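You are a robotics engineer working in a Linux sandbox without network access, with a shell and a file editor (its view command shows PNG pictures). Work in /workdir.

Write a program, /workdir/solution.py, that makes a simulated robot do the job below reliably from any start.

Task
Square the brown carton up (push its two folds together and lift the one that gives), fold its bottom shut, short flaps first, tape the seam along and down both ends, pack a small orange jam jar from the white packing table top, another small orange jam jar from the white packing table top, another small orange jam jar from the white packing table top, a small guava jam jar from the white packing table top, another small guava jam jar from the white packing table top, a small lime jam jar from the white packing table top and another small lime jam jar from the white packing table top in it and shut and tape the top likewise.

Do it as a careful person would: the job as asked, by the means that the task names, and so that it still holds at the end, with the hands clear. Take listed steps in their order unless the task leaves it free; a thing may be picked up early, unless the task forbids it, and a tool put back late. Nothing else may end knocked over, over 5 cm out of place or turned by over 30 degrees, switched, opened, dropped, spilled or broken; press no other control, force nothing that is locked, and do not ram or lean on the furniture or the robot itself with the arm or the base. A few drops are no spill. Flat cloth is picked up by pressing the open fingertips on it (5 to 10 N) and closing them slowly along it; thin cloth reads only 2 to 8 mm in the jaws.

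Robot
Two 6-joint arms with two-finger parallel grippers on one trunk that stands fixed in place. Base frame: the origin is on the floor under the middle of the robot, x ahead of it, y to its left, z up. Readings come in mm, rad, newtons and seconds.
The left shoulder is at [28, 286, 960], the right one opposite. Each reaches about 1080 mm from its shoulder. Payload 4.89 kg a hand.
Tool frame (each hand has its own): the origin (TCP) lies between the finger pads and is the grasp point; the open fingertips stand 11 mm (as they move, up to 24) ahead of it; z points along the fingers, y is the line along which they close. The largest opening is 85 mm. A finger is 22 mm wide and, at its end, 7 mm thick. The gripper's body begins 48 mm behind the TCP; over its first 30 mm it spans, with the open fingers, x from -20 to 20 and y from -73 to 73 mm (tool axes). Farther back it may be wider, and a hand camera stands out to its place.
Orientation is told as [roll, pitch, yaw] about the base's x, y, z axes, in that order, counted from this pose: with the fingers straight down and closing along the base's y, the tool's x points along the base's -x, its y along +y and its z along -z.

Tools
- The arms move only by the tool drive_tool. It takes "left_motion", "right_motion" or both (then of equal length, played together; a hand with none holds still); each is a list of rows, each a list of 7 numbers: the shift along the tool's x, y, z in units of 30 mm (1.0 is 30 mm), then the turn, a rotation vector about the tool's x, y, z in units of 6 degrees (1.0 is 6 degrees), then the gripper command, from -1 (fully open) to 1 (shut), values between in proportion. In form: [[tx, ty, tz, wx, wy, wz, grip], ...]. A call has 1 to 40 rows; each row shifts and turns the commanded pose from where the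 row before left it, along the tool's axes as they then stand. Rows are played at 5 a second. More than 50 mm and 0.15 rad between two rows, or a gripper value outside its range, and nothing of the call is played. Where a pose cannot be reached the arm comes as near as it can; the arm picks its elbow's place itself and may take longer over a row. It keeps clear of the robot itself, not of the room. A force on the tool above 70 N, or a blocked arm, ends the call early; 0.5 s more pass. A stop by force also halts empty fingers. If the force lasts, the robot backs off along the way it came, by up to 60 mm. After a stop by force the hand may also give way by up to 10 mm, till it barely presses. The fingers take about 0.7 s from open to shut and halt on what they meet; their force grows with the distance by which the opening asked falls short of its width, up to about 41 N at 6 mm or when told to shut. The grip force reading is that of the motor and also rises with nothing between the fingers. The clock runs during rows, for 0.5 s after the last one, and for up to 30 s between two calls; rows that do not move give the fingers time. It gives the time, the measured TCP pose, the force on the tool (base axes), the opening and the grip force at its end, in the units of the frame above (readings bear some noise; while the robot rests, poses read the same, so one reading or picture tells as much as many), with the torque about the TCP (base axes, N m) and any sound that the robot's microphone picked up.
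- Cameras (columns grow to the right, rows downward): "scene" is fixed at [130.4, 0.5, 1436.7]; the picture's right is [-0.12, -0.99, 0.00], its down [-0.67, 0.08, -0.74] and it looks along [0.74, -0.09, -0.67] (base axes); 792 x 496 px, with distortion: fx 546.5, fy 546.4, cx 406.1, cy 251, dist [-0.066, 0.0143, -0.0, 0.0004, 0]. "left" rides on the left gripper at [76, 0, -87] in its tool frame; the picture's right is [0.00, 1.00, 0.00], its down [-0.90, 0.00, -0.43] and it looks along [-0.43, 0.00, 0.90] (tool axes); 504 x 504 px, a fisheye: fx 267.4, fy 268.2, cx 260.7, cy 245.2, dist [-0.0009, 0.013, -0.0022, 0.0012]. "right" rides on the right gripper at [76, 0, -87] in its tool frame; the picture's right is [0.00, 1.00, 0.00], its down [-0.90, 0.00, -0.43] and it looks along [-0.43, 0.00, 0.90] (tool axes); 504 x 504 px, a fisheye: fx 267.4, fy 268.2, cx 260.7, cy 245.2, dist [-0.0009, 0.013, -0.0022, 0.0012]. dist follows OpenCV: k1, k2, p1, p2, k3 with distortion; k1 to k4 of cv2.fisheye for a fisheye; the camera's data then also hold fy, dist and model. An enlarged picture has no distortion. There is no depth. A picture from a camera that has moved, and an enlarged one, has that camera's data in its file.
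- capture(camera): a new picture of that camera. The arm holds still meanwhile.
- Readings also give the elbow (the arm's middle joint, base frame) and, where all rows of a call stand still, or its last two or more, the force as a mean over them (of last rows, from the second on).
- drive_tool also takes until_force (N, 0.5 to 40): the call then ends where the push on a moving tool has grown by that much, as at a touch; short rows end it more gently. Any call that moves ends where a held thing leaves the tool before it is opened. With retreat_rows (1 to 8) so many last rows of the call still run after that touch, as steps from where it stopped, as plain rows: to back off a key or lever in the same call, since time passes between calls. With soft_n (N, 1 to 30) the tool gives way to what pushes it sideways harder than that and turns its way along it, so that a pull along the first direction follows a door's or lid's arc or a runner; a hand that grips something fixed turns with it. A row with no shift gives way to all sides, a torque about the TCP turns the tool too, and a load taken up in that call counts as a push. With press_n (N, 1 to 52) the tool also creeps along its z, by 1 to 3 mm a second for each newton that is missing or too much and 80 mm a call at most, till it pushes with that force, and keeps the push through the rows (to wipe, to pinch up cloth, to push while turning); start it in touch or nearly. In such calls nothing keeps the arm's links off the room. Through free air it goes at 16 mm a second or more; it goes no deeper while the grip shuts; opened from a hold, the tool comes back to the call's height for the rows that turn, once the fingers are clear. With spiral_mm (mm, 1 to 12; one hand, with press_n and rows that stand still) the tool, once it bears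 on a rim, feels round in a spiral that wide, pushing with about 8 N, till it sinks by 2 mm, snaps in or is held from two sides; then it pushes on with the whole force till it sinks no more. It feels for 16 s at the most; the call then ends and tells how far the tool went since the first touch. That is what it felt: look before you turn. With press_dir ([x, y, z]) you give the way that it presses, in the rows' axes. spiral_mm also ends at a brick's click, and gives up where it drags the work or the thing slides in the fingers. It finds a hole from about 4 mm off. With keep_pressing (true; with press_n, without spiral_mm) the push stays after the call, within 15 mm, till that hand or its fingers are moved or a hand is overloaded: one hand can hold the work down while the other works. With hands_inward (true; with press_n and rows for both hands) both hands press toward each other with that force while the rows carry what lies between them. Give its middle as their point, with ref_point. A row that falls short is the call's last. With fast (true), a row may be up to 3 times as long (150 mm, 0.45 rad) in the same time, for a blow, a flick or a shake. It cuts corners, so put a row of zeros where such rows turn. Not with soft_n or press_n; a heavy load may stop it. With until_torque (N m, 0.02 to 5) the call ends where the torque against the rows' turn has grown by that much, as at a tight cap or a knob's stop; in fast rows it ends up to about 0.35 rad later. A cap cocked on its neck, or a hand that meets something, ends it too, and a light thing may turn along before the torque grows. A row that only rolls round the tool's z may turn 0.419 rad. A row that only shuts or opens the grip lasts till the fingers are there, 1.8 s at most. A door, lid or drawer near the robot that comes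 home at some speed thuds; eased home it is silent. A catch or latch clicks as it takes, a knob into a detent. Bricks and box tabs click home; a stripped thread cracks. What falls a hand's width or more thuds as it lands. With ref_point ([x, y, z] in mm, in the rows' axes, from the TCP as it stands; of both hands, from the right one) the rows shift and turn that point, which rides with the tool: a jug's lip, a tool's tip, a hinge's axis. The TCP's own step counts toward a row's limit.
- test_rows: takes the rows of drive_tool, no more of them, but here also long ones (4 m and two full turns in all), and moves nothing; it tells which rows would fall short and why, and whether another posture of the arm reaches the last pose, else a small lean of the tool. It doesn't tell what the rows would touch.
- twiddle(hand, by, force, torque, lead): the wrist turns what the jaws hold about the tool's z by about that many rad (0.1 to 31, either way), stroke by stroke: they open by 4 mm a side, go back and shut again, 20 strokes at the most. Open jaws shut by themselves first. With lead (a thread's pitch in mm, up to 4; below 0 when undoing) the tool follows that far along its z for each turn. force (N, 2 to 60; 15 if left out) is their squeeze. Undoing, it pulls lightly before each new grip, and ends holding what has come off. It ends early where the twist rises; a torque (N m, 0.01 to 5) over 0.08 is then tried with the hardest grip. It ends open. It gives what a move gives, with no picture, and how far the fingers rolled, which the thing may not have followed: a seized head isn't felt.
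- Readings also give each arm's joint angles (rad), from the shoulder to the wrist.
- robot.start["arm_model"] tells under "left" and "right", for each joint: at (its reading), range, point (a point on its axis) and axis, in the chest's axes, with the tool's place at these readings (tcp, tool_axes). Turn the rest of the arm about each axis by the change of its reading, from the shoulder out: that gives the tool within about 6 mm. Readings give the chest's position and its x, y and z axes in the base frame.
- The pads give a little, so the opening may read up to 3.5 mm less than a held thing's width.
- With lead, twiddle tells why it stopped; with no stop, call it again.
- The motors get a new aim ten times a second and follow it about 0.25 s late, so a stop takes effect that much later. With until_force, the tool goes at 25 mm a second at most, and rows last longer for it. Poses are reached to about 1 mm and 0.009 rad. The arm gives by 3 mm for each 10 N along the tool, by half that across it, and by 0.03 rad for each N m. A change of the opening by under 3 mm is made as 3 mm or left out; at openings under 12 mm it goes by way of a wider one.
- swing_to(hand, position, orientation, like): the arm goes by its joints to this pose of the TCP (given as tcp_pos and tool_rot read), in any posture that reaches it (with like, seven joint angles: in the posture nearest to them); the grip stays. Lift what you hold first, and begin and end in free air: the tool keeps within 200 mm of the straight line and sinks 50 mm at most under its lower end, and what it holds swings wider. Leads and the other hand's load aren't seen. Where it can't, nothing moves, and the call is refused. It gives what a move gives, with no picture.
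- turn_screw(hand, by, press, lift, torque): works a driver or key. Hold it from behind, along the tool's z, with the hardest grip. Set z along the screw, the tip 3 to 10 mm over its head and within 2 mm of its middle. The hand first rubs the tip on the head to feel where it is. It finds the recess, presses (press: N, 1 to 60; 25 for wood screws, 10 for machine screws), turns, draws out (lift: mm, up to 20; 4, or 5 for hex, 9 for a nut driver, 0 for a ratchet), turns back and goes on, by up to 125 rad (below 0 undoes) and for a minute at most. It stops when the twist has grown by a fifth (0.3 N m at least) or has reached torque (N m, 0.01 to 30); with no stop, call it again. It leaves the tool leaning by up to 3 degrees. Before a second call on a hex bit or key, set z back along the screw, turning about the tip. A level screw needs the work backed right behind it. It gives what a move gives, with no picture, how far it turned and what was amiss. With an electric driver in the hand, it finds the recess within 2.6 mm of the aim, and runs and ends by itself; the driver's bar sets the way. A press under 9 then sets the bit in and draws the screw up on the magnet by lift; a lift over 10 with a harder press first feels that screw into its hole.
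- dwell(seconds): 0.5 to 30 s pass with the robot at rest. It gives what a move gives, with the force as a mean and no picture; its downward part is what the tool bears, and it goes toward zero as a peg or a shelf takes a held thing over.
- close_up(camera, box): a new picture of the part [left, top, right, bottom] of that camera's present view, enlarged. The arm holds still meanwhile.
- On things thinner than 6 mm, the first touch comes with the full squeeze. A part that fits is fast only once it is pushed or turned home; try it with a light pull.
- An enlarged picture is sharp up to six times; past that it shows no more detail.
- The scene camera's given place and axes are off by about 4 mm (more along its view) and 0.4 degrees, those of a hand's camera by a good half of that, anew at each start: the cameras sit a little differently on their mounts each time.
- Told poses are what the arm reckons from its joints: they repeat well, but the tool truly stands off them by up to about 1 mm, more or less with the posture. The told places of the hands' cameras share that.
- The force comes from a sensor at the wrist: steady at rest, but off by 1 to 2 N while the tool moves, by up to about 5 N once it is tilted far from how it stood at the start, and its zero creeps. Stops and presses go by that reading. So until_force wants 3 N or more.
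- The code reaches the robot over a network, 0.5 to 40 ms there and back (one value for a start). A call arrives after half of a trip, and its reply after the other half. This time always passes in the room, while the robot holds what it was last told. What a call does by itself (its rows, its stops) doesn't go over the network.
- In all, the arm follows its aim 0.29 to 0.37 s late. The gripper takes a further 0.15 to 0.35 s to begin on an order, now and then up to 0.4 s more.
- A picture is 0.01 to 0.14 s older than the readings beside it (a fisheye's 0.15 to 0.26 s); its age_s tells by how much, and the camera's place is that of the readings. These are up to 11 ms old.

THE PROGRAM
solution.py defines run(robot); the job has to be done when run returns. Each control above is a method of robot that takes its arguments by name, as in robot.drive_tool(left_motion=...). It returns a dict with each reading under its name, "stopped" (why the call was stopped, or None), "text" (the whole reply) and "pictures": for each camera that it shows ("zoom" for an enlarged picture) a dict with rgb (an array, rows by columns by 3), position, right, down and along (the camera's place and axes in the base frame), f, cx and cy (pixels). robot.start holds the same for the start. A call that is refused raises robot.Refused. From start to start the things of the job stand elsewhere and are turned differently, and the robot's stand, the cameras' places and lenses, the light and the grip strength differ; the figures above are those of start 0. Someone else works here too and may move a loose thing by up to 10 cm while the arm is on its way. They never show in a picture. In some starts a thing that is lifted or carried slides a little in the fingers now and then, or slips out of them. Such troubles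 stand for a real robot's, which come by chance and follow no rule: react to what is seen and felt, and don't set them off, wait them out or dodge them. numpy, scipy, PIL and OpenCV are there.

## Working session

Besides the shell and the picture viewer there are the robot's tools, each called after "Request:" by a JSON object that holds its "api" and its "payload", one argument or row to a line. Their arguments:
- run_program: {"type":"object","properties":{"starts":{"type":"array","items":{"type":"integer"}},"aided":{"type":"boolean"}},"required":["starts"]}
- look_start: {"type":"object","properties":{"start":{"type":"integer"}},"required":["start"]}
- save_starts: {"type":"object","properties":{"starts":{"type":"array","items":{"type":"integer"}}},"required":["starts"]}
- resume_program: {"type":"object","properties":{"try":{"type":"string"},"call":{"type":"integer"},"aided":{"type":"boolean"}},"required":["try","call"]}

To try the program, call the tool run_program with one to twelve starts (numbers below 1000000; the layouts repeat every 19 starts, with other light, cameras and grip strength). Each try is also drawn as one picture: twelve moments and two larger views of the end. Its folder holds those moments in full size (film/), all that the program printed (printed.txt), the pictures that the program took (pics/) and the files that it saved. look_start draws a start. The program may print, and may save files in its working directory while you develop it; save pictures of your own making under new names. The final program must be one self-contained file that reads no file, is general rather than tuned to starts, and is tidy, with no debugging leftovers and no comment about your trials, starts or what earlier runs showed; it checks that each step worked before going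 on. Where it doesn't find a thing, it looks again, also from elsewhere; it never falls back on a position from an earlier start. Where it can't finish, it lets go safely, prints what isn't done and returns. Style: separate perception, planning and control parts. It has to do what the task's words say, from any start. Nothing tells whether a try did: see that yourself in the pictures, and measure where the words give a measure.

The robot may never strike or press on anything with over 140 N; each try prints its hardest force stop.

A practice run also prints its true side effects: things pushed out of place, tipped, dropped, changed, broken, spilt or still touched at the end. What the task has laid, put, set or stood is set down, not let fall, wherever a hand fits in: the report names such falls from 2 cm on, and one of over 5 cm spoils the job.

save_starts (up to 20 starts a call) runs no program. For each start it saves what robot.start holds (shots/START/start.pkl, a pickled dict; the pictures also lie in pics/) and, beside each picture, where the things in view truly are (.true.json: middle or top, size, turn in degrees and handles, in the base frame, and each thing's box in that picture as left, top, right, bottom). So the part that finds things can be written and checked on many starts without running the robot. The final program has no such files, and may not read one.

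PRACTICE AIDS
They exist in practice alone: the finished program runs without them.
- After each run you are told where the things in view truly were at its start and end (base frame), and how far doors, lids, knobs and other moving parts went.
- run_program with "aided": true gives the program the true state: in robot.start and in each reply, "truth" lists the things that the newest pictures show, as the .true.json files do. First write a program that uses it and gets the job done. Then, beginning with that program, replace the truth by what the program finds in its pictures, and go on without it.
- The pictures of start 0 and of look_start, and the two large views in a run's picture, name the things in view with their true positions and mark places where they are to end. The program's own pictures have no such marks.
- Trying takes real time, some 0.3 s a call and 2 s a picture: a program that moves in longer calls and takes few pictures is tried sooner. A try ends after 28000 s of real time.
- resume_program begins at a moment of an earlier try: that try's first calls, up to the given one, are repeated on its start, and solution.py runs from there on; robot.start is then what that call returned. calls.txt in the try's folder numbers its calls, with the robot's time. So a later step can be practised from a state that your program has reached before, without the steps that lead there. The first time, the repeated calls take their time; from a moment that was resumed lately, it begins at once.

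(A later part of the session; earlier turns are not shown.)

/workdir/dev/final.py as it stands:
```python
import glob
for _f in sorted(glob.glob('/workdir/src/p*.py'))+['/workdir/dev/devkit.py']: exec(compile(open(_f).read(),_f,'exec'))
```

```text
truly, at the start (base frame, mm): small orange jam jar middle [736.0, -170.0, 766.0], turned -63.0 degrees; brown carton inside top [454.0, 96.0, 813.0], turned -21.0 degrees; small orange jam jar middle [645.0, -130.0, 766.0], turned -41.0 degrees; small orange jam jar middle [704.0, -49.0, 766.0], turned -49.0 degrees; small guava jam jar middle [808.0, -101.0, 766.0], turned -62.0 degrees; small guava jam jar middle [750.0, 2.0, 766.0], turned -73.0 degrees; small lime jam jar middle [850.0, -31.0, 766.0], turned -17.0 degrees; small lime jam jar middle [817.0, 49.0, 766.0], turned -56.0 degrees; carton leaflet middle [787.0, 276.0, 873.0], turned -45.0 degrees; brown carton back top flap middle [626.0, 155.0, 751.0], turned to 0.0 degrees (shut 90.0, open 0.0); brown carton front top flap middle [495.0, 204.0, 742.0], turned to 0.0 degrees (shut 90.0, open 0.0); brown carton back wall middle [598.0, 81.0, 751.0], turned to 178.0 degrees (shut 90.0, open 0.0); brown carton left top flap middle [461.0, 213.0, 748.0], turned to 0.0 degrees (shut 90.0, open 0.0); brown carton right wall middle [631.0, 69.0, 744.0], turned to 2.0 degrees (shut 90.0, open 0.0); brown carton left wall middle [435.0, 143.0, 748.0], turned to 2.0 degrees (shut 90.0, open 0.0); red tape gun middle [383.0, 335.0, 769.0], turned 49.0 degrees
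truly, at the end (base frame, mm): brown carton middle [555.0, 73.0, 785.0], turned -119.0 degrees; brown carton left top flap middle [526.0, 173.0, 824.0], turned to 90.0 degrees (shut 90.0, open 0.0); brown carton right top flap middle [460.0, 47.0, 824.0], turned to 90.0 degrees (shut 90.0, open 0.0); brown carton right wall middle [442.0, 16.0, 785.0], turned to 92.3 degrees (shut 90.0, open 0.0); brown carton left wall middle [544.0, 204.0, 785.0], turned to 92.3 degrees (shut 90.0, open 0.0); brown carton front top flap middle [523.0, 90.0, 828.0], turned to 90.3 degrees (shut 90.0, open 0.0); brown carton back top flap middle [463.0, 130.0, 828.0], turned to 90.3 degrees (shut 90.0, open 0.0); carton leaflet middle [787.0, 276.0, 873.0], turned -45.0 degrees; brown carton back wall middle [431.0, 147.0, 785.0], turned to 87.7 degrees (shut 90.0, open 0.0); red tape gun middle [387.0, 343.0, 769.0], turned 48.0 degrees
truly, parts that move: brown carton back top flap turns from 90 (shut) to 0 (open) degrees: 0 at the start, -96.1 to 90.7 on the way, 90.3 at the end; brown carton front top flap turns from 90 (shut) to 0 (open) degrees: 0 at the start, -93.7 to 90.3 on the way, 90.3 at the end; brown carton back wall turns from 90 (shut) to 0 (open) degrees: 178 at the start, 45 to 178 on the way, 87.7 at the end; brown carton left top flap turns from 90 (shut) to 0 (open) degrees: 0 at the start, -98.1 to 101.8 on the way, 90 at the end; brown carton right wall turns from 90 (shut) to 0 (open) degrees: 2 at the start, 2 to 92.5 on the way, 92.3 at the end; brown carton left wall turns from 90 (shut) to 0 (open) degrees: 2 at the start, 2 to 135 on the way, 92.3 at the end; brown carton right bottom flap turns from 90 (shut) to 0 (open) degrees: -0 at the start, -0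 to 102.6 on the way, 89.7 at the end; brown carton back bottom flap turns from 90 (shut) to 0 (open) degrees: 0 at the start, -1.5 to 90.7 on the way, 90 at the end
The carton is packed and taped.

start 92: the program ran to its end; ended at 857 s after 461 calls; force stops 0; side effects: none; picture: runs/064_start92/film.png
truly, at the start (base frame, mm): brown carton middle [462.0, -244.0, 742.0], turned -99.0 degrees; small orange jam jar middle [406.0, -520.0, 766.0], turned -75.0 degrees; brown carton inside top [426.0, -238.0, 813.0], turned -99.0 degrees; small orange jam jar middle [322.0, -505.0, 766.0], turned -94.0 degrees; small orange jam jar middle [324.0, -619.0, 766.0], turned -74.0 degrees; small guava jam jar middle [492.0, -521.0, 766.0], turned -81.0 degrees; small guava jam jar middle [408.0, -627.0, 766.0], turned -122.0 degrees; small lime jam jar middle [521.0, -613.0, 766.0], turned -78.0 degrees; small lime jam jar middle [557.0, -541.0, 766.0], turned -95.0 degrees; red tape gun middle [478.0, -30.0, 769.0], turned 6.0 degrees; ice pop mould middle [450.0, -769.0, 942.0], turned -86.0 degrees; ice pop mould middle [450.0, -837.0, 942.0], turned -93.0 degrees; ice pop mould middle [450.0, -905.0, 942.0], turned -88.0 degrees; brown carton left top flap middle [542.0, -221.0, 748.0], turned to 0.0 degrees (shut 90.0, open 0.0); brown carton left wall middle [468.0, -209.0, 748.0], turned to 2.0 degrees (shut 90.0, open 0.0); brown carton front top flap middle [540.0, -256.0, 742.0], turned to 0.0 degrees (shut 90.0, open 0.0)
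truly, at the end (base frame, mm): brown carton middle [491.0, -273.0, 785.0], turned -142.0 degrees; brown carton right top flap middle [394.0, -259.0, 824.0], turned to 90.0 degrees (shut 90.0, open 0.0); brown carton left top flap middle [505.0, -169.0, 824.0], turned to 90.0 degrees (shut 90.0, open 0.0); brown carton back top flap middle [430.0, -184.0, 828.0], turned to 90.3 degrees (shut 90.0, open 0.0); brown carton left wall middle [534.0, -149.0, 785.0], turned to 92.5 degrees (shut 90.0, open 0.0); brown carton right wall middle [365.0, -279.0, 785.0], turned to 92.5 degrees (shut 90.0, open 0.0); brown carton front top flap middle [469.0, -245.0, 828.0], turned to 90.3 degrees (shut 90.0, open 0.0); brown carton back wall middle [408.0, -155.0, 785.0], turned to 87.5 degrees (shut 90.0, open 0.0); red tape gun middle [485.0, -26.0, 769.0], turned 6.0 degrees; carton leaflet middle [705.0, -365.0, 873.0], turned -89.0 degrees
truly, parts that move: brown carton left top flap turns from 90 (shut) to 0 (open) degrees: 0 at the start, -98.2 to 103.2 on the way, 90 at the end; brown carton left wall turns from 90 (shut) to 0 (open) degrees: 2 at the start, 2 to 135 on the way, 92.5 at the end; brown carton front top flap turns from 90 (shut) to 0 (open) degrees: 0 at the start, -96.2 to 90.3 on the way, 90.3 at the end; brown carton back top flap turns from 90 (shut) to 0 (open) degrees: 0 at the start, -96.3 to 90.7 on the way, 90.3 at the end; brown carton back wall turns from 90 (shut) to 0 (open) degrees: 178 at the start, 45 to 178 on the way, 87.5 at the end; brown carton right wall turns from 90 (shut) to 0 (open) degrees: 2 at the start, 2 to 135 on the way, 92.5 at the end; brown carton back bottom flap turns from 90 (shut) to 0 (open) degrees: 0 at the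 start, -1.5 to 90.7 on the way, 90 at the end; brown carton left bottom flap turns from 90 (shut) to 0 (open) degrees: 0 at the start, -1.1 to 103.7 on the way, 89.7 at the end
Trying again, as the right hand has lost what it held.
The carton is packed and taped.

start 93: the program ran to its end; ended at 838 s after 481 calls; force stops 0; side effects: none; picture: runs/064_start93/film.png
truly, at the start (base frame, mm): small orange jam jar middle [827.0, -56.0, 766.0], turned -46.0 degrees; brown carton inside top [641.0, 170.0, 813.0], turned -47.0 degrees; small orange jam jar middle [881.0, -162.0, 766.0], turned -43.0 degrees; small orange jam jar middle [789.0, -121.0, 766.0], turned -52.0 degrees; small guava jam jar middle [957.0, -98.0, 766.0], turned -55.0 degrees; small guava jam jar middle [876.0, -10.0, 766.0], turned -70.0 degrees; small lime jam jar middle [960.0, 54.0, 766.0], turned -58.0 degrees; small lime jam jar middle [1025.0, 9.0, 766.0], turned -59.0 degrees; brown carton left wall middle [644.0, 221.0, 748.0], turned to 2.0 degrees (shut 90.0, open 0.0); brown carton right bottom flap middle [732.0, 16.0, 744.0], turned to -0.0 degrees (shut 90.0, open 0.0); brown carton left bottom flap middle [589.0, 170.0, 748.0], turned to 0.0 degrees (shut 90.0, open 0.0); brown carton back bottom flap middle [705.0, 39.0, 751.0], turned to 0.0 degrees (shut 90.0, open 0.0); red tape gun middle [528.0, 340.0, 769.0], turned 50.0 degrees; brown carton left top flap middle [699.0, 272.0, 748.0], turned to 0.0 degrees (shut 90.0, open 0.0); brown carton front bottom flap middle [610.0, 142.0, 742.0], turned to 0.0 degrees (shut 90.0, open 0.0); brown carton front top flap middle [726.0, 249.0, 742.0], turned to 0.0 degrees (shut 90.0, open 0.0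)
truly, at the end (base frame, mm): brown carton middle [663.0, 79.0, 785.0], turned -129.0 degrees; brown carton left top flap middle [653.0, 181.0, 824.0], turned to 90.0 degrees (shut 90.0, open 0.0); brown carton right top flap middle [563.0, 70.0, 824.0], turned to 90.0 degrees (shut 90.0, open 0.0); brown carton left wall middle [676.0, 208.0, 785.0], turned to 90.8 degrees (shut 90.0, open 0.0); brown carton right wall middle [540.0, 43.0, 785.0], turned to 90.8 degrees (shut 90.0, open 0.0); brown carton front top flap middle [635.0, 102.0, 828.0], turned to 90.0 degrees (shut 90.0, open 0.0); brown carton back top flap middle [581.0, 149.0, 828.0], turned to 90.3 degrees (shut 90.0, open 0.0); carton leaflet middle [937.0, 302.0, 873.0], turned -43.0 degrees; brown carton back wall middle [553.0, 172.0, 785.0], turned to 89.2 degrees (shut 90.0, open 0.0); red tape gun middle [532.0, 350.0, 769.0], turned 51.0 degrees
truly, parts that move: brown carton left wall turns from 90 (shut) to 0 (open) degrees: 2 at the start, 2 to 135 on the way, 90.8 at the end; brown carton right bottom flap turns from 90 (shut) to 0 (open) degrees: -0 at the start, -0.1 to 101.7 on the way, 89.7 at the end; brown carton left bottom flap turns from 90 (shut) to 0 (open) degrees: 0 at the start, -2.5 to 103.5 on the way, 89.7 at the end; brown carton back bottom flap turns from 90 (shut) to 0 (open) degrees: 0 at the start, -1.5 to 90.7 on the way, 90 at the end; brown carton left top flap turns from 90 (shut) to 0 (open) degrees: 0 at the start, -98.1 to 102 on the way, 90 at the end; brown carton front bottom flap turns from 90 (shut) to 0 (open) degrees: 0 at the start, -1.5 to 90.1 on the way, 90 at the end; brown carton front top flap turns from 90 (shut) to 0 (open) degrees: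 0 at the start, -96.3 to 90.1 on the way, 90 at the end; brown carton back wall turns from 90 (shut) to 0 (open) degrees: 178 at the start, 45 to 178 on the way, 89.2 at the end
Trying again, as the jar has turned in the hand.
The carton is packed and taped.

start 94: the program ran to its end; ended at 807 s after 431 calls; force stops 0; side effects: none; picture: runs/064_start94/film.png
truly, at the start (base frame, mm): brown carton middle [388.0, -249.0, 742.0], turned -116.0 degrees; small orange jam jar middle [276.0, -532.0, 766.0], turned -81.0 degrees; brown carton inside top [355.0, -233.0, 813.0], turned -116.0 degrees; small orange jam jar middle [346.0, -533.0, 766.0], turned -91.0 degrees; small orange jam jar middle [284.0, -619.0, 766.0], turned -103.0 degrees; small guava jam jar middle [390.0, -612.0, 766.0], turned -122.0 degrees; small guava jam jar middle [438.0, -540.0, 766.0], turned -73.0 degrees; small lime jam jar middle [510.0, -626.0, 766.0], turned -76.0 degrees; small lime jam jar middle [494.0, -454.0, 766.0], turned -80.0 degrees; ice pop mould middle [400.0, -905.0, 942.0], turned -88.0 degrees; ice pop mould middle [400.0, -837.0, 942.0], turned -93.0 degrees; ice pop mould middle [400.0, -769.0, 942.0], turned -86.0 degrees; red tape gun middle [404.0, -28.0, 769.0], turned 5.0 degrees; ice pop mould middle [485.0, -871.0, 942.0], turned -83.0 degrees; ice pop stand middle [440.0, -1075.0, 921.0], turned -90.0 degrees; brown carton left wall middle [404.0, -218.0, 748.0], turned to 2.0 degrees (shut 90.0, open 0.0)
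truly, at the end (base frame, mm): brown carton middle [467.0, -263.0, 785.0], turned -137.0 degrees; brown carton right top flap middle [369.0, -258.0, 824.0], turned to 90.0 degrees (shut 90.0, open 0.0); brown carton left top flap middle [471.0, -159.0, 824.0], turned to 90.0 degrees (shut 90.0, open 0.0); brown carton back top flap middle [398.0, -180.0, 828.0], turned to 90.3 degrees (shut 90.0, open 0.0); brown carton left wall middle [498.0, -136.0, 785.0], turned to 92.5 degrees (shut 90.0, open 0.0); brown carton right wall middle [342.0, -281.0, 785.0], turned to 92.5 degrees (shut 90.0, open 0.0); brown carton front top flap middle [442.0, -237.0, 828.0], turned to 90.3 degrees (shut 90.0, open 0.0); brown carton back wall middle [374.0, -153.0, 785.0], turned to 87.5 degrees (shut 90.0, open 0.0); red tape gun middle [414.0, -25.0, 769.0], turned 5.0 degrees; carton leaflet middle [677.0, -352.0, 873.0], turned -86.0 degrees
truly, parts that move: brown carton left wall turns from 90 (shut) to 0 (open) degrees: 2 at the start, 2 to 135 on the way, 92.5 at the end; brown carton back top flap turns from 90 (shut) to 0 (open) degrees: 0 at the start, -95.3 to 90.7 on the way, 90.3 at the end; brown carton right top flap turns from 90 (shut) to 0 (open) degrees: -0 at the start, -99.4 to 102.4 on the way, 90 at the end; brown carton back wall turns from 90 (shut) to 0 (open) degrees: 178 at the start, 45 to 178 on the way, 87.5 at the end; brown carton front top flap turns from 90 (shut) to 0 (open) degrees: 0 at the start, -98.1 to 90.3 on the way, 90.3 at the end; brown carton left top flap turns from 90 (shut) to 0 (open) degrees: 0 at the start, -96.8 to 103.1 on the way, 90 at the end; brown carton left bottom flap turns from 90 (shut) to 0 (open) degrees: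 0 at the start, -1.2 to 104.1 on the way, 89.7 at the end; brown carton front bottom flap turns from 90 (shut) to 0 (open) degrees: 0 at the start, -1.5 to 90.3 on the way, 90 at the end
Trying again, as the right hand has lost what it held.
The carton is packed and taped.

start 95: the program ran to its end; ended at 879 s after 479 calls; force stops 0; side effects: none; picture: runs/064_start95/film.png
truly, at the start (base frame, mm): brown carton middle [684.0, 128.0, 742.0], turned -40.0 degrees; small orange jam jar middle [928.0, -201.0, 766.0], turned -45.0 degrees; brown carton inside top [660.0, 100.0, 813.0], turned -40.0 degrees; small orange jam jar middle [832.0, -143.0, 766.0], turned -57.0 degrees; small orange jam jar middle [889.0, -78.0, 766.0], turned -40.0 degrees; small guava jam jar middle [978.0, -139.0, 766.0], turned -61.0 degrees; small guava jam jar middle [930.0, -31.0, 766.0], turned -41.0 degrees; small lime jam jar middle [1035.0, -64.0, 766.0], turned -23.0 degrees; small lime jam jar middle [1004.0, 11.0, 766.0], turned -51.0 degrees; red tape gun middle [563.0, 305.0, 769.0], turned 50.0 degrees; brown carton left top flap middle [705.0, 208.0, 748.0], turned to 0.0 degrees (shut 90.0, open 0.0); brown carton left wall middle [657.0, 151.0, 748.0], turned to 2.0 degrees (shut 90.0, open 0.0); brown carton left bottom flap middle [609.0, 93.0, 748.0], turned to 0.0 degrees (shut 90.0, open 0.0); brown carton front top flap middle [734.0, 189.0, 742.0], turned to 0.0 degrees (shut 90.0, open 0.0); brown carton front bottom flap middle [634.0, 68.0, 742.0], turned to 0.0 degrees (shut 90.0, open 0.0); brown carton back top flap middle [842.0, 100.0, 751.0], turned to 0.0 degrees (shut 90.0, open 0.0)
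truly, at the end (base frame, mm): brown carton middle [689.0, 75.0, 785.0], turned -129.0 degrees; brown carton left top flap middle [679.0, 179.0, 824.0], turned to 90.0 degrees (shut 90.0, open 0.0); brown carton right top flap middle [592.0, 66.0, 824.0], turned to 90.0 degrees (shut 90.0, open 0.0); brown carton left wall middle [702.0, 206.0, 785.0], turned to 92.5 degrees (shut 90.0, open 0.0); brown carton right wall middle [568.0, 40.0, 785.0], turned to 92.5 degrees (shut 90.0, open 0.0); brown carton back top flap middle [609.0, 148.0, 828.0], turned to 90.3 degrees (shut 90.0, open 0.0); brown carton front top flap middle [661.0, 98.0, 828.0], turned to 90.3 degrees (shut 90.0, open 0.0); brown carton back wall middle [581.0, 170.0, 785.0], turned to 87.5 degrees (shut 90.0, open 0.0); red tape gun middle [567.0, 312.0, 769.0], turned 49.0 degrees; carton leaflet middle [1031.0, 190.0, 873.0], turned -47.0 degrees
truly, parts that move: brown carton left top flap turns from 90 (shut) to 0 (open) degrees: 0 at the start, -98 to 104.6 on the way, 90 at the end; brown carton left wall turns from 90 (shut) to 0 (open) degrees: 2 at the start, 2 to 135 on the way, 92.5 at the end; brown carton left bottom flap turns from 90 (shut) to 0 (open) degrees: 0 at the start, -2.4 to 103.7 on the way, 89.7 at the end; brown carton front top flap turns from 90 (shut) to 0 (open) degrees: 0 at the start, -96.5 to 90.3 on the way, 90.3 at the end; brown carton front bottom flap turns from 90 (shut) to 0 (open) degrees: 0 at the start, -1.5 to 90 on the way, 90 at the end; brown carton back top flap turns from 90 (shut) to 0 (open) degrees: 0 at the start, -97.5 to 90.7 on the way, 90.3 at the end; brown carton right bottom flap turns from 90 (shut) to 0 (open) degrees: -0 at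 the start, -0 to 102 on the way, 89.7 at the end; brown carton back bottom flap turns from 90 (shut) to 0 (open) degrees: 0 at the start, -1.5 to 90.7 on the way, 90 at the end
The carton is packed and taped.

start 96: the program ran to its end; ended at 712 s after 392 calls; force stops 0; side effects: none; picture: runs/064_start96/film.png
truly, at the start (base frame, mm): brown carton middle [574.0, -68.0, 742.0], turned -48.0 degrees; small orange jam jar middle [798.0, -370.0, 766.0], turned -30.0 degrees; brown carton inside top [546.0, -93.0, 813.0], turned -48.0 degrees; small orange jam jar middle [709.0, -311.0, 766.0], turned -63.0 degrees; small orange jam jar middle [779.0, -281.0, 766.0], turned -32.0 degrees; small guava jam jar middle [841.0, -212.0, 766.0], turned -48.0 degrees; small guava jam jar middle [868.0, -296.0, 766.0], turned -60.0 degrees; small lime jam jar middle [880.0, -147.0, 766.0], turned -53.0 degrees; small lime jam jar middle [937.0, -223.0, 766.0], turned -14.0 degrees; brown carton back bottom flap middle [610.0, -224.0, 751.0], turned to 0.0 degrees (shut 90.0, open 0.0); brown carton left top flap middle [605.0, 9.0, 748.0], turned to 0.0 degrees (shut 90.0, open 0.0); red tape gun middle [453.0, 115.0, 769.0], turned 47.0 degrees; brown carton left wall middle [550.0, -42.0, 748.0], turned to 2.0 degrees (shut 90.0, open 0.0); brown carton front top flap middle [632.0, -15.0, 742.0], turned to 0.0 degrees (shut 90.0, open 0.0); brown carton back wall middle [668.0, -171.0, 751.0], turned to 178.0 degrees (shut 90.0, open 0.0); brown carton left bottom flap middle [495.0, -92.0, 748.0], turned to 0.0 degrees (shut 90.0, open 0.0)
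truly, at the end (base frame, mm): brown carton middle [605.0, -125.0, 785.0], turned -129.0 degrees; brown carton left top flap middle [594.0, -22.0, 824.0], turned to 90.0 degrees (shut 90.0, open 0.0); brown carton right top flap middle [507.0, -134.0, 824.0], turned to 90.0 degrees (shut 90.0, open 0.0); brown carton left wall middle [617.0, 6.0, 785.0], turned to 91.7 degrees (shut 90.0, open 0.0); brown carton right wall middle [483.0, -161.0, 785.0], turned to 91.7 degrees (shut 90.0, open 0.0); brown carton front top flap middle [577.0, -102.0, 828.0], turned to 90.3 degrees (shut 90.0, open 0.0); brown carton back top flap middle [523.0, -54.0, 828.0], turned to 90.3 degrees (shut 90.0, open 0.0); brown carton back wall middle [496.0, -31.0, 785.0], turned to 88.3 degrees (shut 90.0, open 0.0); carton leaflet middle [905.0, 30.0, 873.0], turned -45.0 degrees; red tape gun middle [459.0, 119.0, 769.0], turned 47.0 degrees
truly, parts that move: brown carton back bottom flap turns from 90 (shut) to 0 (open) degrees: 0 at the start, -1.5 to 90.9 on the way, 90 at the end; brown carton left top flap turns from 90 (shut) to 0 (open) degrees: 0 at the start, -96 to 104.6 on the way, 90 at the end; brown carton left wall turns from 90 (shut) to 0 (open) degrees: 2 at the start, 2 to 135 on the way, 91.7 at the end; brown carton front top flap turns from 90 (shut) to 0 (open) degrees: 0 at the start, -96.9 to 90.3 on the way, 90.3 at the end; brown carton back wall turns from 90 (shut) to 0 (open) degrees: 178 at the start, 45 to 178 on the way, 88.3 at the end; brown carton left bottom flap turns from 90 (shut) to 0 (open) degrees: 0 at the start, -1 to 104.4 on the way, 89.7 at the end; brown carton front bottom flap turns from 90 (shut) to 0 (open) degrees: 0 at the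 start, -1.5 to 90 on the way, 90 at the end; brown carton back top flap turns from 90 (shut) to 0 (open) degrees: 0 at the start, -95.4 to 90.9 on the way, 90.3 at the end
The carton is packed and taped.

start 97: the program ran to its end; ended at 898 s after 478 calls; force stops 0; side effects: none; picture: runs/064_start97/film.png
truly, at the start (base frame, mm): brown carton middle [554.0, 115.0, 742.0], turned -44.0 degrees; small orange jam jar middle [714.0, -105.0, 766.0], turned -59.0 degrees; brown carton inside top [528.0, 88.0, 813.0], turned -44.0 degrees; small orange jam jar middle [812.0, -182.0, 766.0], turned -38.0 degrees; small orange jam jar middle [785.0, -59.0, 766.0], turned -37.0 degrees; small guava jam jar middle [817.0, 92.0, 766.0], turned -26.0 degrees; small guava jam jar middle [876.0, -95.0, 766.0], turned -53.0 degrees; small lime jam jar middle [866.0, 13.0, 766.0], turned -40.0 degrees; small lime jam jar middle [931.0, -44.0, 766.0], turned -34.0 degrees; carton leaflet middle [840.0, 295.0, 873.0], turned -46.0 degrees; brown carton left top flap middle [582.0, 193.0, 748.0], turned to 0.0 degrees (shut 90.0, open 0.0); brown carton front top flap middle [609.0, 171.0, 742.0], turned to 0.0 degrees (shut 90.0, open 0.0); red tape gun middle [457.0, 340.0, 769.0], turned 50.0 degrees; brown carton left wall middle [529.0, 139.0, 748.0], turned to 2.0 degrees (shut 90.0, open 0.0); brown carton back top flap middle [709.0, 73.0, 751.0], turned to 0.0 degrees (shut 90.0, open 0.0); brown carton back bottom flap middle [599.0, -40.0, 751.0], turned to 0.0 degrees (shut 90.0, open 0.0)
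truly, at the end (base frame, mm): brown carton middle [487.0, 167.0, 785.0], turned 61.0 degrees; brown carton right top flap middle [582.0, 192.0, 824.0], turned to 90.0 degrees (shut 90.0, open 0.0); brown carton left top flap middle [515.0, 66.0, 824.0], turned to 90.0 degrees (shut 90.0, open 0.0); brown carton left wall middle [496.0, 36.0, 785.0], turned to 92.5 degrees (shut 90.0, open 0.0); brown carton right wall middle [601.0, 222.0, 785.0], turned to 92.5 degrees (shut 90.0, open 0.0); brown carton back top flap middle [578.0, 109.0, 828.0], turned to 90.3 degrees (shut 90.0, open 0.0); brown carton front top flap middle [518.0, 150.0, 828.0], turned to 90.3 degrees (shut 90.0, open 0.0); carton leaflet middle [840.0, 295.0, 873.0], turned -46.0 degrees; brown carton back wall middle [609.0, 91.0, 785.0], turned to 87.5 degrees (shut 90.0, open 0.0); red tape gun middle [462.0, 347.0, 769.0], turned 50.0 degrees
truly, parts that move: brown carton left top flap turns from 90 (shut) to 0 (open) degrees: 0 at the start, -97.4 to 103.5 on the way, 90 at the end; brown carton front top flap turns from 90 (shut) to 0 (open) degrees: 0 at the start, -96.6 to 90.8 on the way, 90.3 at the end; brown carton left wall turns from 90 (shut) to 0 (open) degrees: 2 at the start, 2 to 135 on the way, 92.5 at the end; brown carton back top flap turns from 90 (shut) to 0 (open) degrees: 0 at the start, -95.3 to 90.3 on the way, 90.3 at the end; brown carton back bottom flap turns from 90 (shut) to 0 (open) degrees: 0 at the start, -1.5 to 90 on the way, 90 at the end; brown carton right bottom flap turns from 90 (shut) to 0 (open) degrees: -0 at the start, -0 to 104.9 on the way, 89.7 at the end; brown carton left bottom flap turns from 90 (shut) to 0 (open) degrees: 0 at the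 start, -2.5 to 103.2 on the way, 89.7 at the end; brown carton right wall turns from 90 (shut) to 0 (open) degrees: 2 at the start, 2 to 135 on the way, 92.5 at the end
Trying again, as there is no room to fold the right flap.
The carton is packed and taped.

start 98: the program ran to its end; ended at 833 s after 453 calls; force stops 0; side effects: none; picture: runs/064_start98/film.png
truly, at the start (base frame, mm): brown carton middle [678.0, 253.0, 742.0], turned -46.0 degrees; small orange jam jar middle [818.0, -23.0, 766.0], turned -36.0 degrees; brown carton inside top [652.0, 227.0, 813.0], turned -46.0 degrees; small orange jam jar middle [747.0, -76.0, 766.0], turned -74.0 degrees; small orange jam jar middle [858.0, -114.0, 766.0], turned -45.0 degrees; small guava jam jar middle [899.0, -54.0, 766.0], turned -50.0 degrees; small guava jam jar middle [879.0, 26.0, 766.0], turned -51.0 degrees; small lime jam jar middle [979.0, 44.0, 766.0], turned -35.0 degrees; small lime jam jar middle [929.0, 109.0, 766.0], turned -49.0 degrees; brown carton left wall middle [654.0, 278.0, 748.0], turned to 2.0 degrees (shut 90.0, open 0.0); red tape gun middle [495.0, 374.0, 769.0], turned 51.0 degrees; brown carton left bottom flap middle [600.0, 226.0, 748.0], turned to 0.0 degrees (shut 90.0, open 0.0); brown carton front bottom flap middle [622.0, 198.0, 742.0], turned to 0.0 degrees (shut 90.0, open 0.0); brown carton left top flap middle [708.0, 330.0, 748.0], turned to 0.0 degrees (shut 90.0, open 0.0); brown carton front top flap middle [735.0, 308.0, 742.0], turned to 0.0 degrees (shut 90.0, open 0.0); brown carton back wall middle [776.0, 153.0, 751.0], turned to 178.0 degrees (shut 90.0, open 0.0)
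truly, at the end (base frame, mm): brown carton middle [663.0, 105.0, 785.0], turned -128.0 degrees; brown carton left top flap middle [652.0, 209.0, 824.0], turned to 90.0 degrees (shut 90.0, open 0.0); brown carton right top flap middle [566.0, 95.0, 824.0], turned to 90.0 degrees (shut 90.0, open 0.0); brown carton right wall middle [542.0, 68.0, 785.0], turned to 92.5 degrees (shut 90.0, open 0.0); brown carton left wall middle [675.0, 236.0, 785.0], turned to 92.5 degrees (shut 90.0, open 0.0); brown carton back top flap middle [583.0, 177.0, 828.0], turned to 90.3 degrees (shut 90.0, open 0.0); brown carton front top flap middle [635.0, 127.0, 828.0], turned to 90.3 degrees (shut 90.0, open 0.0); carton leaflet middle [919.0, 326.0, 873.0], turned -43.0 degrees; brown carton back wall middle [555.0, 199.0, 785.0], turned to 87.5 degrees (shut 90.0, open 0.0); red tape gun middle [498.0, 385.0, 769.0], turned 51.0 degrees
truly, parts that move: brown carton left wall turns from 90 (shut) to 0 (open) degrees: 2 at the start, 2 to 135 on the way, 92.5 at the end; brown carton left bottom flap turns from 90 (shut) to 0 (open) degrees: 0 at the start, -2.1 to 104.1 on the way, 89.7 at the end; brown carton front bottom flap turns from 90 (shut) to 0 (open) degrees: 0 at the start, -1.5 to 90.1 on the way, 90 at the end; brown carton left top flap turns from 90 (shut) to 0 (open) degrees: 0 at the start, -96.5 to 103.1 on the way, 90 at the end; brown carton front top flap turns from 90 (shut) to 0 (open) degrees: 0 at the start, -95.5 to 90.3 on the way, 90.3 at the end; brown carton back wall turns from 90 (shut) to 0 (open) degrees: 178 at the start, 45 to 178 on the way, 87.5 at the end; brown carton right bottom flap turns from 90 (shut) to 0 (open) degrees: -0 at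 the start, -0.1 to 102.5 on the way, 89.7 at the end; brown carton back bottom flap turns from 90 (shut) to 0 (open) degrees: 0 at the start, -1.5 to 90.7 on the way, 90 at the end
The carton is packed and taped.

start 99: the program ran to its end; ended at 835 s after 451 calls; force stops 0; side effects: none; picture: runs/064_start99/film.png
truly, at the start (base frame, mm): brown carton middle [582.0, 84.0, 742.0], turned -52.0 degrees; small orange jam jar middle [824.0, -186.0, 766.0], turned -58.0 degrees; brown carton inside top [553.0, 61.0, 813.0], turned -52.0 degrees; small orange jam jar middle [741.0, -134.0, 766.0], turned -46.0 degrees; small orange jam jar middle [813.0, -80.0, 766.0], turned -45.0 degrees; small guava jam jar middle [902.0, -135.0, 766.0], turned -66.0 degrees; small guava jam jar middle [843.0, -13.0, 766.0], turned -56.0 degrees; small lime jam jar middle [841.0, 101.0, 766.0], turned -45.0 degrees; small lime jam jar middle [989.0, -58.0, 766.0], turned -52.0 degrees; red tape gun middle [488.0, 293.0, 769.0], turned 49.0 degrees; brown carton left top flap middle [619.0, 158.0, 748.0], turned to 0.0 degrees (shut 90.0, open 0.0); brown carton front top flap middle [644.0, 133.0, 742.0], turned to 0.0 degrees (shut 90.0, open 0.0); brown carton left wall middle [560.0, 112.0, 748.0], turned to 2.0 degrees (shut 90.0, open 0.0); ice pop mould middle [1003.0, -226.0, 942.0], turned -41.0 degrees; brown carton back bottom flap middle [606.0, -74.0, 751.0], turned to 0.0 degrees (shut 90.0, open 0.0); brown carton left bottom flap middle [501.0, 66.0, 748.0], turned to 0.0 degrees (shut 90.0, open 0.0)
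truly, at the end (base frame, mm): brown carton middle [641.0, 60.0, 785.0], turned -119.0 degrees; brown carton left top flap middle [613.0, 160.0, 824.0], turned to 90.0 degrees (shut 90.0, open 0.0); brown carton right top flap middle [546.0, 34.0, 824.0], turned to 90.0 degrees (shut 90.0, open 0.0); brown carton left wall middle [631.0, 191.0, 785.0], turned to 92.3 degrees (shut 90.0, open 0.0); brown carton right wall middle [528.0, 4.0, 785.0], turned to 92.3 degrees (shut 90.0, open 0.0); brown carton front top flap middle [610.0, 77.0, 828.0], turned to 90.3 degrees (shut 90.0, open 0.0); brown carton back top flap middle [549.0, 117.0, 828.0], turned to 90.3 degrees (shut 90.0, open 0.0); brown carton back wall middle [518.0, 134.0, 785.0], turned to 87.7 degrees (shut 90.0, open 0.0); red tape gun middle [492.0, 298.0, 769.0], turned 51.0 degrees; carton leaflet middle [939.0, 209.0, 873.0], turned -45.0 degrees
truly, parts that move: brown carton left top flap turns from 90 (shut) to 0 (open) degrees: 0 at the start, -98 to 102.9 on the way, 90 at the end; brown carton front top flap turns from 90 (shut) to 0 (open) degrees: 0 at the start, -97.8 to 90.3 on the way, 90.3 at the end; brown carton left wall turns from 90 (shut) to 0 (open) degrees: 2 at the start, 2 to 135 on the way, 92.3 at the end; brown carton back bottom flap turns from 90 (shut) to 0 (open) degrees: 0 at the start, -1.5 to 90.7 on the way, 90 at the end; brown carton left bottom flap turns from 90 (shut) to 0 (open) degrees: 0 at the start, -2.6 to 104.8 on the way, 89.7 at the end; brown carton right bottom flap turns from 90 (shut) to 0 (open) degrees: -0 at the start, -0 to 102.8 on the way, 89.7 at the end; brown carton back wall turns from 90 (shut) to 0 (open) degrees: 178 at the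 start, 45 to 178 on the way, 87.7 at the end; brown carton front bottom flap turns from 90 (shut) to 0 (open) degrees: 0 at the start, -1.5 to 90.1 on the way, 90 at the end
The carton is packed and taped.
```

```bash
cd /workdir; export OMP_NUM_THREADS=1 OPENBLAS_NUM_THREADS=1; cat dev/t_end.py dev/t_packed.py dev/replay.py; rm -f view/m.png; time python dev/t_end.py 64 89 90 91 92 93 94
```

```text
# t_end.py RUN starts... : the last four hand pictures of unaided tries (tape from above and at both ends), cropped round the carton
import sys,glob,cv2,numpy as np
run=sys.argv[1]; rows=[]
for s in sys.argv[2:]:
    fs=sorted(glob.glob(f'runs/{run}_start{s}/pics/*.png'))[-4:]
    row=[]
    for f in fs:
        im=cv2.imread(f)[20:320,102:402]; im=np.clip(im*1.25,0,255).astype(np.uint8); im=cv2.resize(im,(250,250),interpolation=cv2.INTER_AREA)
        cv2.putText(im,f'{s} {f.split("/")[-1][:-4]}',(3,14),0,.5,(0,255,255),1); row.append(im)
    rows.append(np.hstack(row[1:]))
if len(rows)%2: rows.append(rows[0]*0)
cv2.imwrite('view/m.png',np.vstack([np.hstack(rows[i:i+2]) for i in range(0,len(rows),2)]))
# t_packed.py RUN starts... : per unaided try, the packed carton, the taped bottom and both ends of the taped top
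import sys,glob,cv2,numpy as np
run=sys.argv[1]; rows=[]
def tile(f,s,box=(20,320,102,402)):
    im=cv2.imread(f)[box[0]:box[1],box[2]:box[3]]; im=np.clip(im*1.25,0,255).astype(np.uint8); im=cv2.resize(im,(166,166),interpolation=cv2.INTER_AREA)
    cv2.putText(im,f'{s} {f.split("/")[-1][:5]}',(3,14),0,.5,(0,255,255),1); return im
for s in sys.argv[2:]:
    fs=sorted(glob.glob(f'runs/{run}_start{s}/pics/*.png')); sc=[i for i,f in enumerate(fs) if 'scene' in f]
    ids=[int(f.split('/')[-1][:3]) for f in fs]
    # the bottom's tape: the four pictures before the carry's approach, which follows the first long run of left pictures
    runs=[i for i in range(len(fs)-5) if all('left' in f for f in fs[i:i+6])]; k=next(i for i in sc if i>runs[0])
    rows.append(np.hstack([tile(fs[sc[-1]-3],s,(40,300,130,390))]+[tile(f,s) for f in (fs[k-4],fs[k-3])][:2]+[tile(f,s) for f in fs[-2:]][:0]))
while len(rows)%3: rows.append(rows[0]*0)
cv2.imwrite('view/m.png',np.vstack([np.hstack(rows[i:i+3]) for i in range(0,len(rows),3)]))
# frame and mounts of an unaided run, by replaying its survey (cached)
import sys,time,os,pickle; sys.path.insert(0,'/workdir/dev')
from final import *
class H:
    def __init__(s,R): s.frame=np.eye(4); s.robot=s; s.start={'pictures':{c:R.pic(R.d+f'/pics/000_{c}.png') for c in R.whites}}
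    def chest(s): return inv(s.frame)@shift(0,0,960)
def replay(run):
    R=PicRun(run); f=f'/tmp/replay_{os.path.basename(R.d)}.pkl'
    if not os.path.exists(f):
        h=H(R); room=Room(h.chest()); sc=Scene(h,room); ids=R.ids(); ids=[i for i in ids if i[0]<3][-3:]+[i for i in ids if i[0]>=3 and i[1]!='scene']
        def take(n):
            out=[R.view(k,h.frame,c,mount=sc.mounts[c]) for k,c in ids[:n]]; del ids[:n]; return out
        sc.start_afresh(); V=take(5)
        sc.reframe(inv(h.frame)@LY.tframe(R.start%19),V); sc.survey(V,20)
        for _ in range(2): V+=take(2); sc.survey(V,20)
        sc.reframe(shift(z=740-h.frame[2,3]),V); V=sc.calibrate(V,sc.survey(V,.01)); sc.survey(V,.01)
        pickle.dump((h.frame,sc.mounts,sc.leaflet,sc.gun,sc.jars),open(f,'wb'))
    R.frame,R.mounts,R.leaflet,R.gun,R.jars=pickle.load(open(f,'rb'))
    R.v=lambda k: (lambda c: R.view(k,R.frame,c,mount=R.mounts[c]))(dict(R.ids())[k])
    return R
def overlay(v,c,col=(0,255,0)):
    im=np.clip(v.rgb*1.2,0,255).astype(np.uint8).copy(); sh=carton_shape(c,(1,)*5); P=sh.pieces(sh.start); on=sh.shown(sh.start,v.place)
    for p,o in zip(v.project(P.mean(1)),on):
        if o: cv2.circle(im,tuple(np.rint(p).astype(int).tolist()),1,col,-1)
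    return imTraceback (most recent call last):
  File "/workdir/dev/t_end.py", line 10, in <module>
    rows.append(np.hstack(row[1:]))
                ~~~~~~~~~^^^^^^^^^
    return _nx.concatenate(arrs, 1, dtype=dtype, casting=casting)
           ~~~~~~~~~~~~~~~^^^^^^^^^^^^^^^^^^^^^^^^^^^^^^^^^^^^^^^
ValueError: need at least one array to concatenate

real	0m0.172s
user	0m0.097s
sys	0m0.040s
```

```bash
cd /workdir && rm -f view/m.png; python dev/t_end.py 064 89 90 91 92 93 94 && cp view/m.png view/e1.png; python dev/t_end.py 064 95 96 97 98 99 && cp view/m.png view/e2.png; python dev/t_packed.py 064 89 90 91 92 93 94 95 96 97 98 99 && cp view/m.png view/e3.png
```

```text
(no output)
```

View /workdir/view/e1.png

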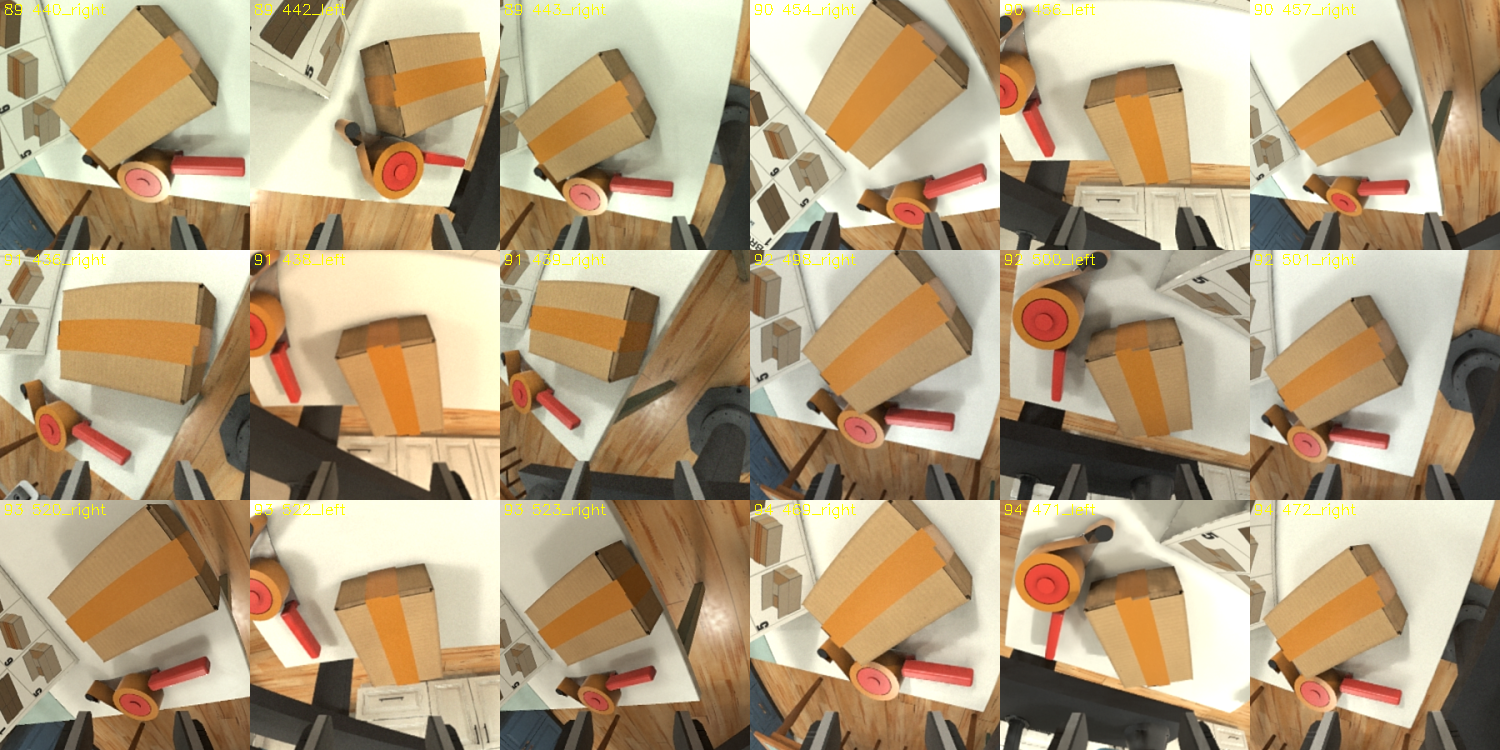

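View /workdir/view/e2.png

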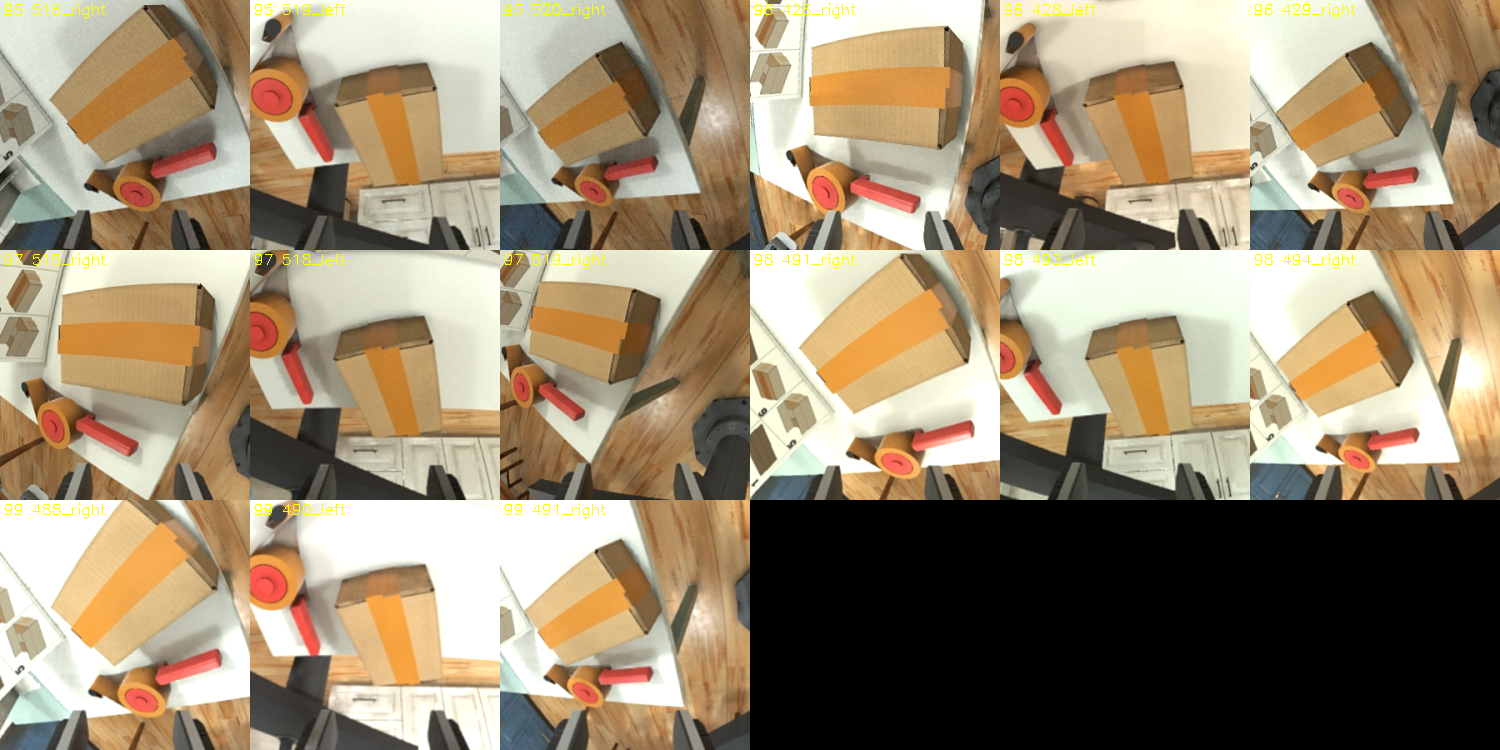

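View /workdir/view/e3.png

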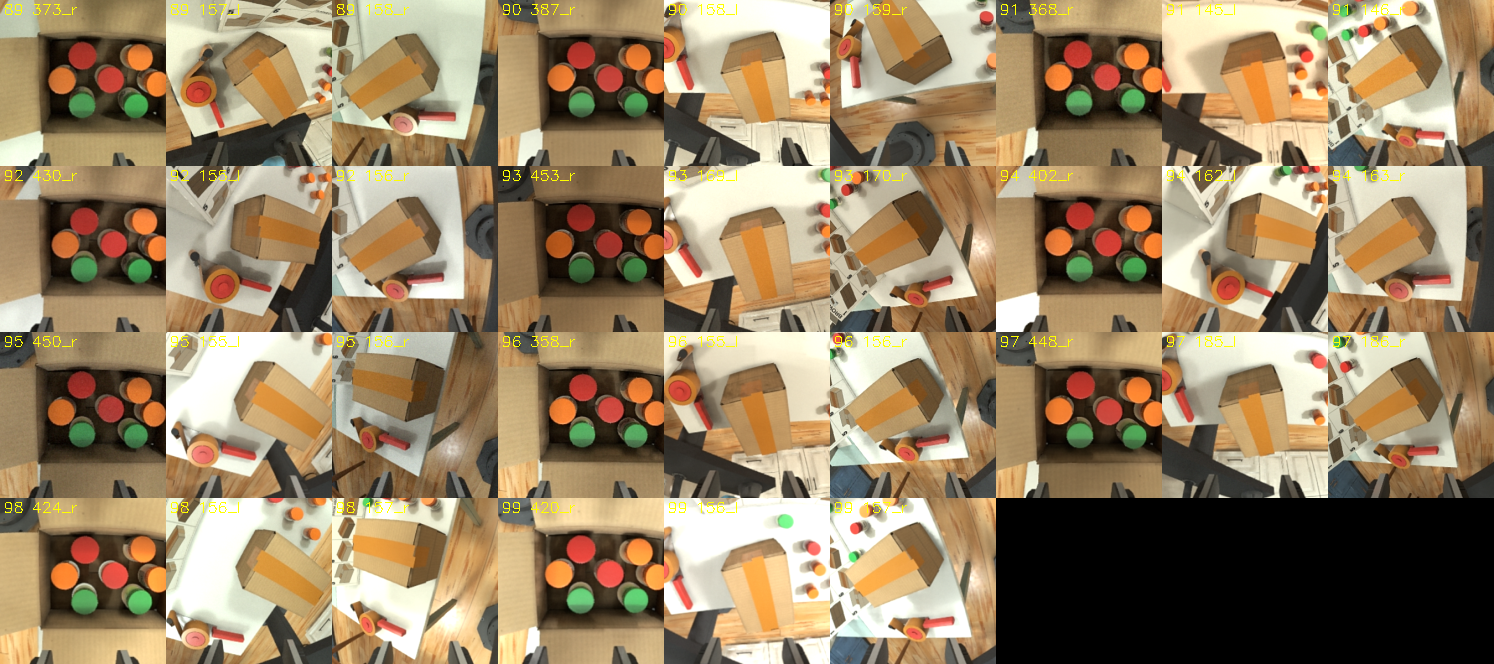

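```bash
cd /workdir; wc -l runs/064_start88/calls.txt; sed -n '470,500p' runs/064_start88/calls.txt | cut -c1-260; ls runs/064_start88/pics | tail -60 | grep png | tr '\n' ' '; ls runs/064_start88/ runs/064_start88/film
```

```text
512 runs/064_start88/calls.txt
470 880.5 s drive_tool
471 881.8 s drive_tool
472 883.1 s drive_tool
473 885.8 s drive_tool
474 890.0 s drive_tool
475 896.3 s drive_tool
476 896.3 s capture
477 896.4 s capture
478 899.4 s drive_tool
479 899.5 s capture
480 902.1 s drive_tool
481 902.2 s capture
482 903.8 s drive_tool
483 903.9 s capture
484 906.2 s drive_tool
485 906.2 s capture
486 907.9 s drive_tool
487 907.9 s capture
488 908.0 s capture
489 911.2 s drive_tool
490 911.2 s capture
491 912.9 s drive_tool
492 912.9 s capture
493 915.2 s drive_tool
494 915.2 s capture
495 916.9 s drive_tool
496 917.0 s capture
497 917.0 s capture
498 920.2 s drive_tool
499 920.2 s capture
500 921.9 s drive_tool
468_right.png 471_left.png 472_right.png 473_scene.png 479_left.png 487_right.png 496_left.png 499_left.png 508_left.png 519_left.png 520_right.png 522_left.png 524_left.png 526_left.png 528_left.png 530_left.png 531_right.png 533_left.png 535_left.png 537_left.png 539_left.png 540_right.png 542_left.png 544_left.png 546_left.png 548_left.png 549_right.png 551_left.png 553_left.png 556_left.png runs/064_start88/:
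calls.txt
film
film.png
pics
printed.txt
solution.py

runs/064_start88/film:
00_0s.png
01_68s.png
02_92s.png
03_143s.png
04_200s.png
05_289s.png
06_342s.png
07_423s.png
08_595s.png
09_737s.png
10_840s.png
11_933s.png
```

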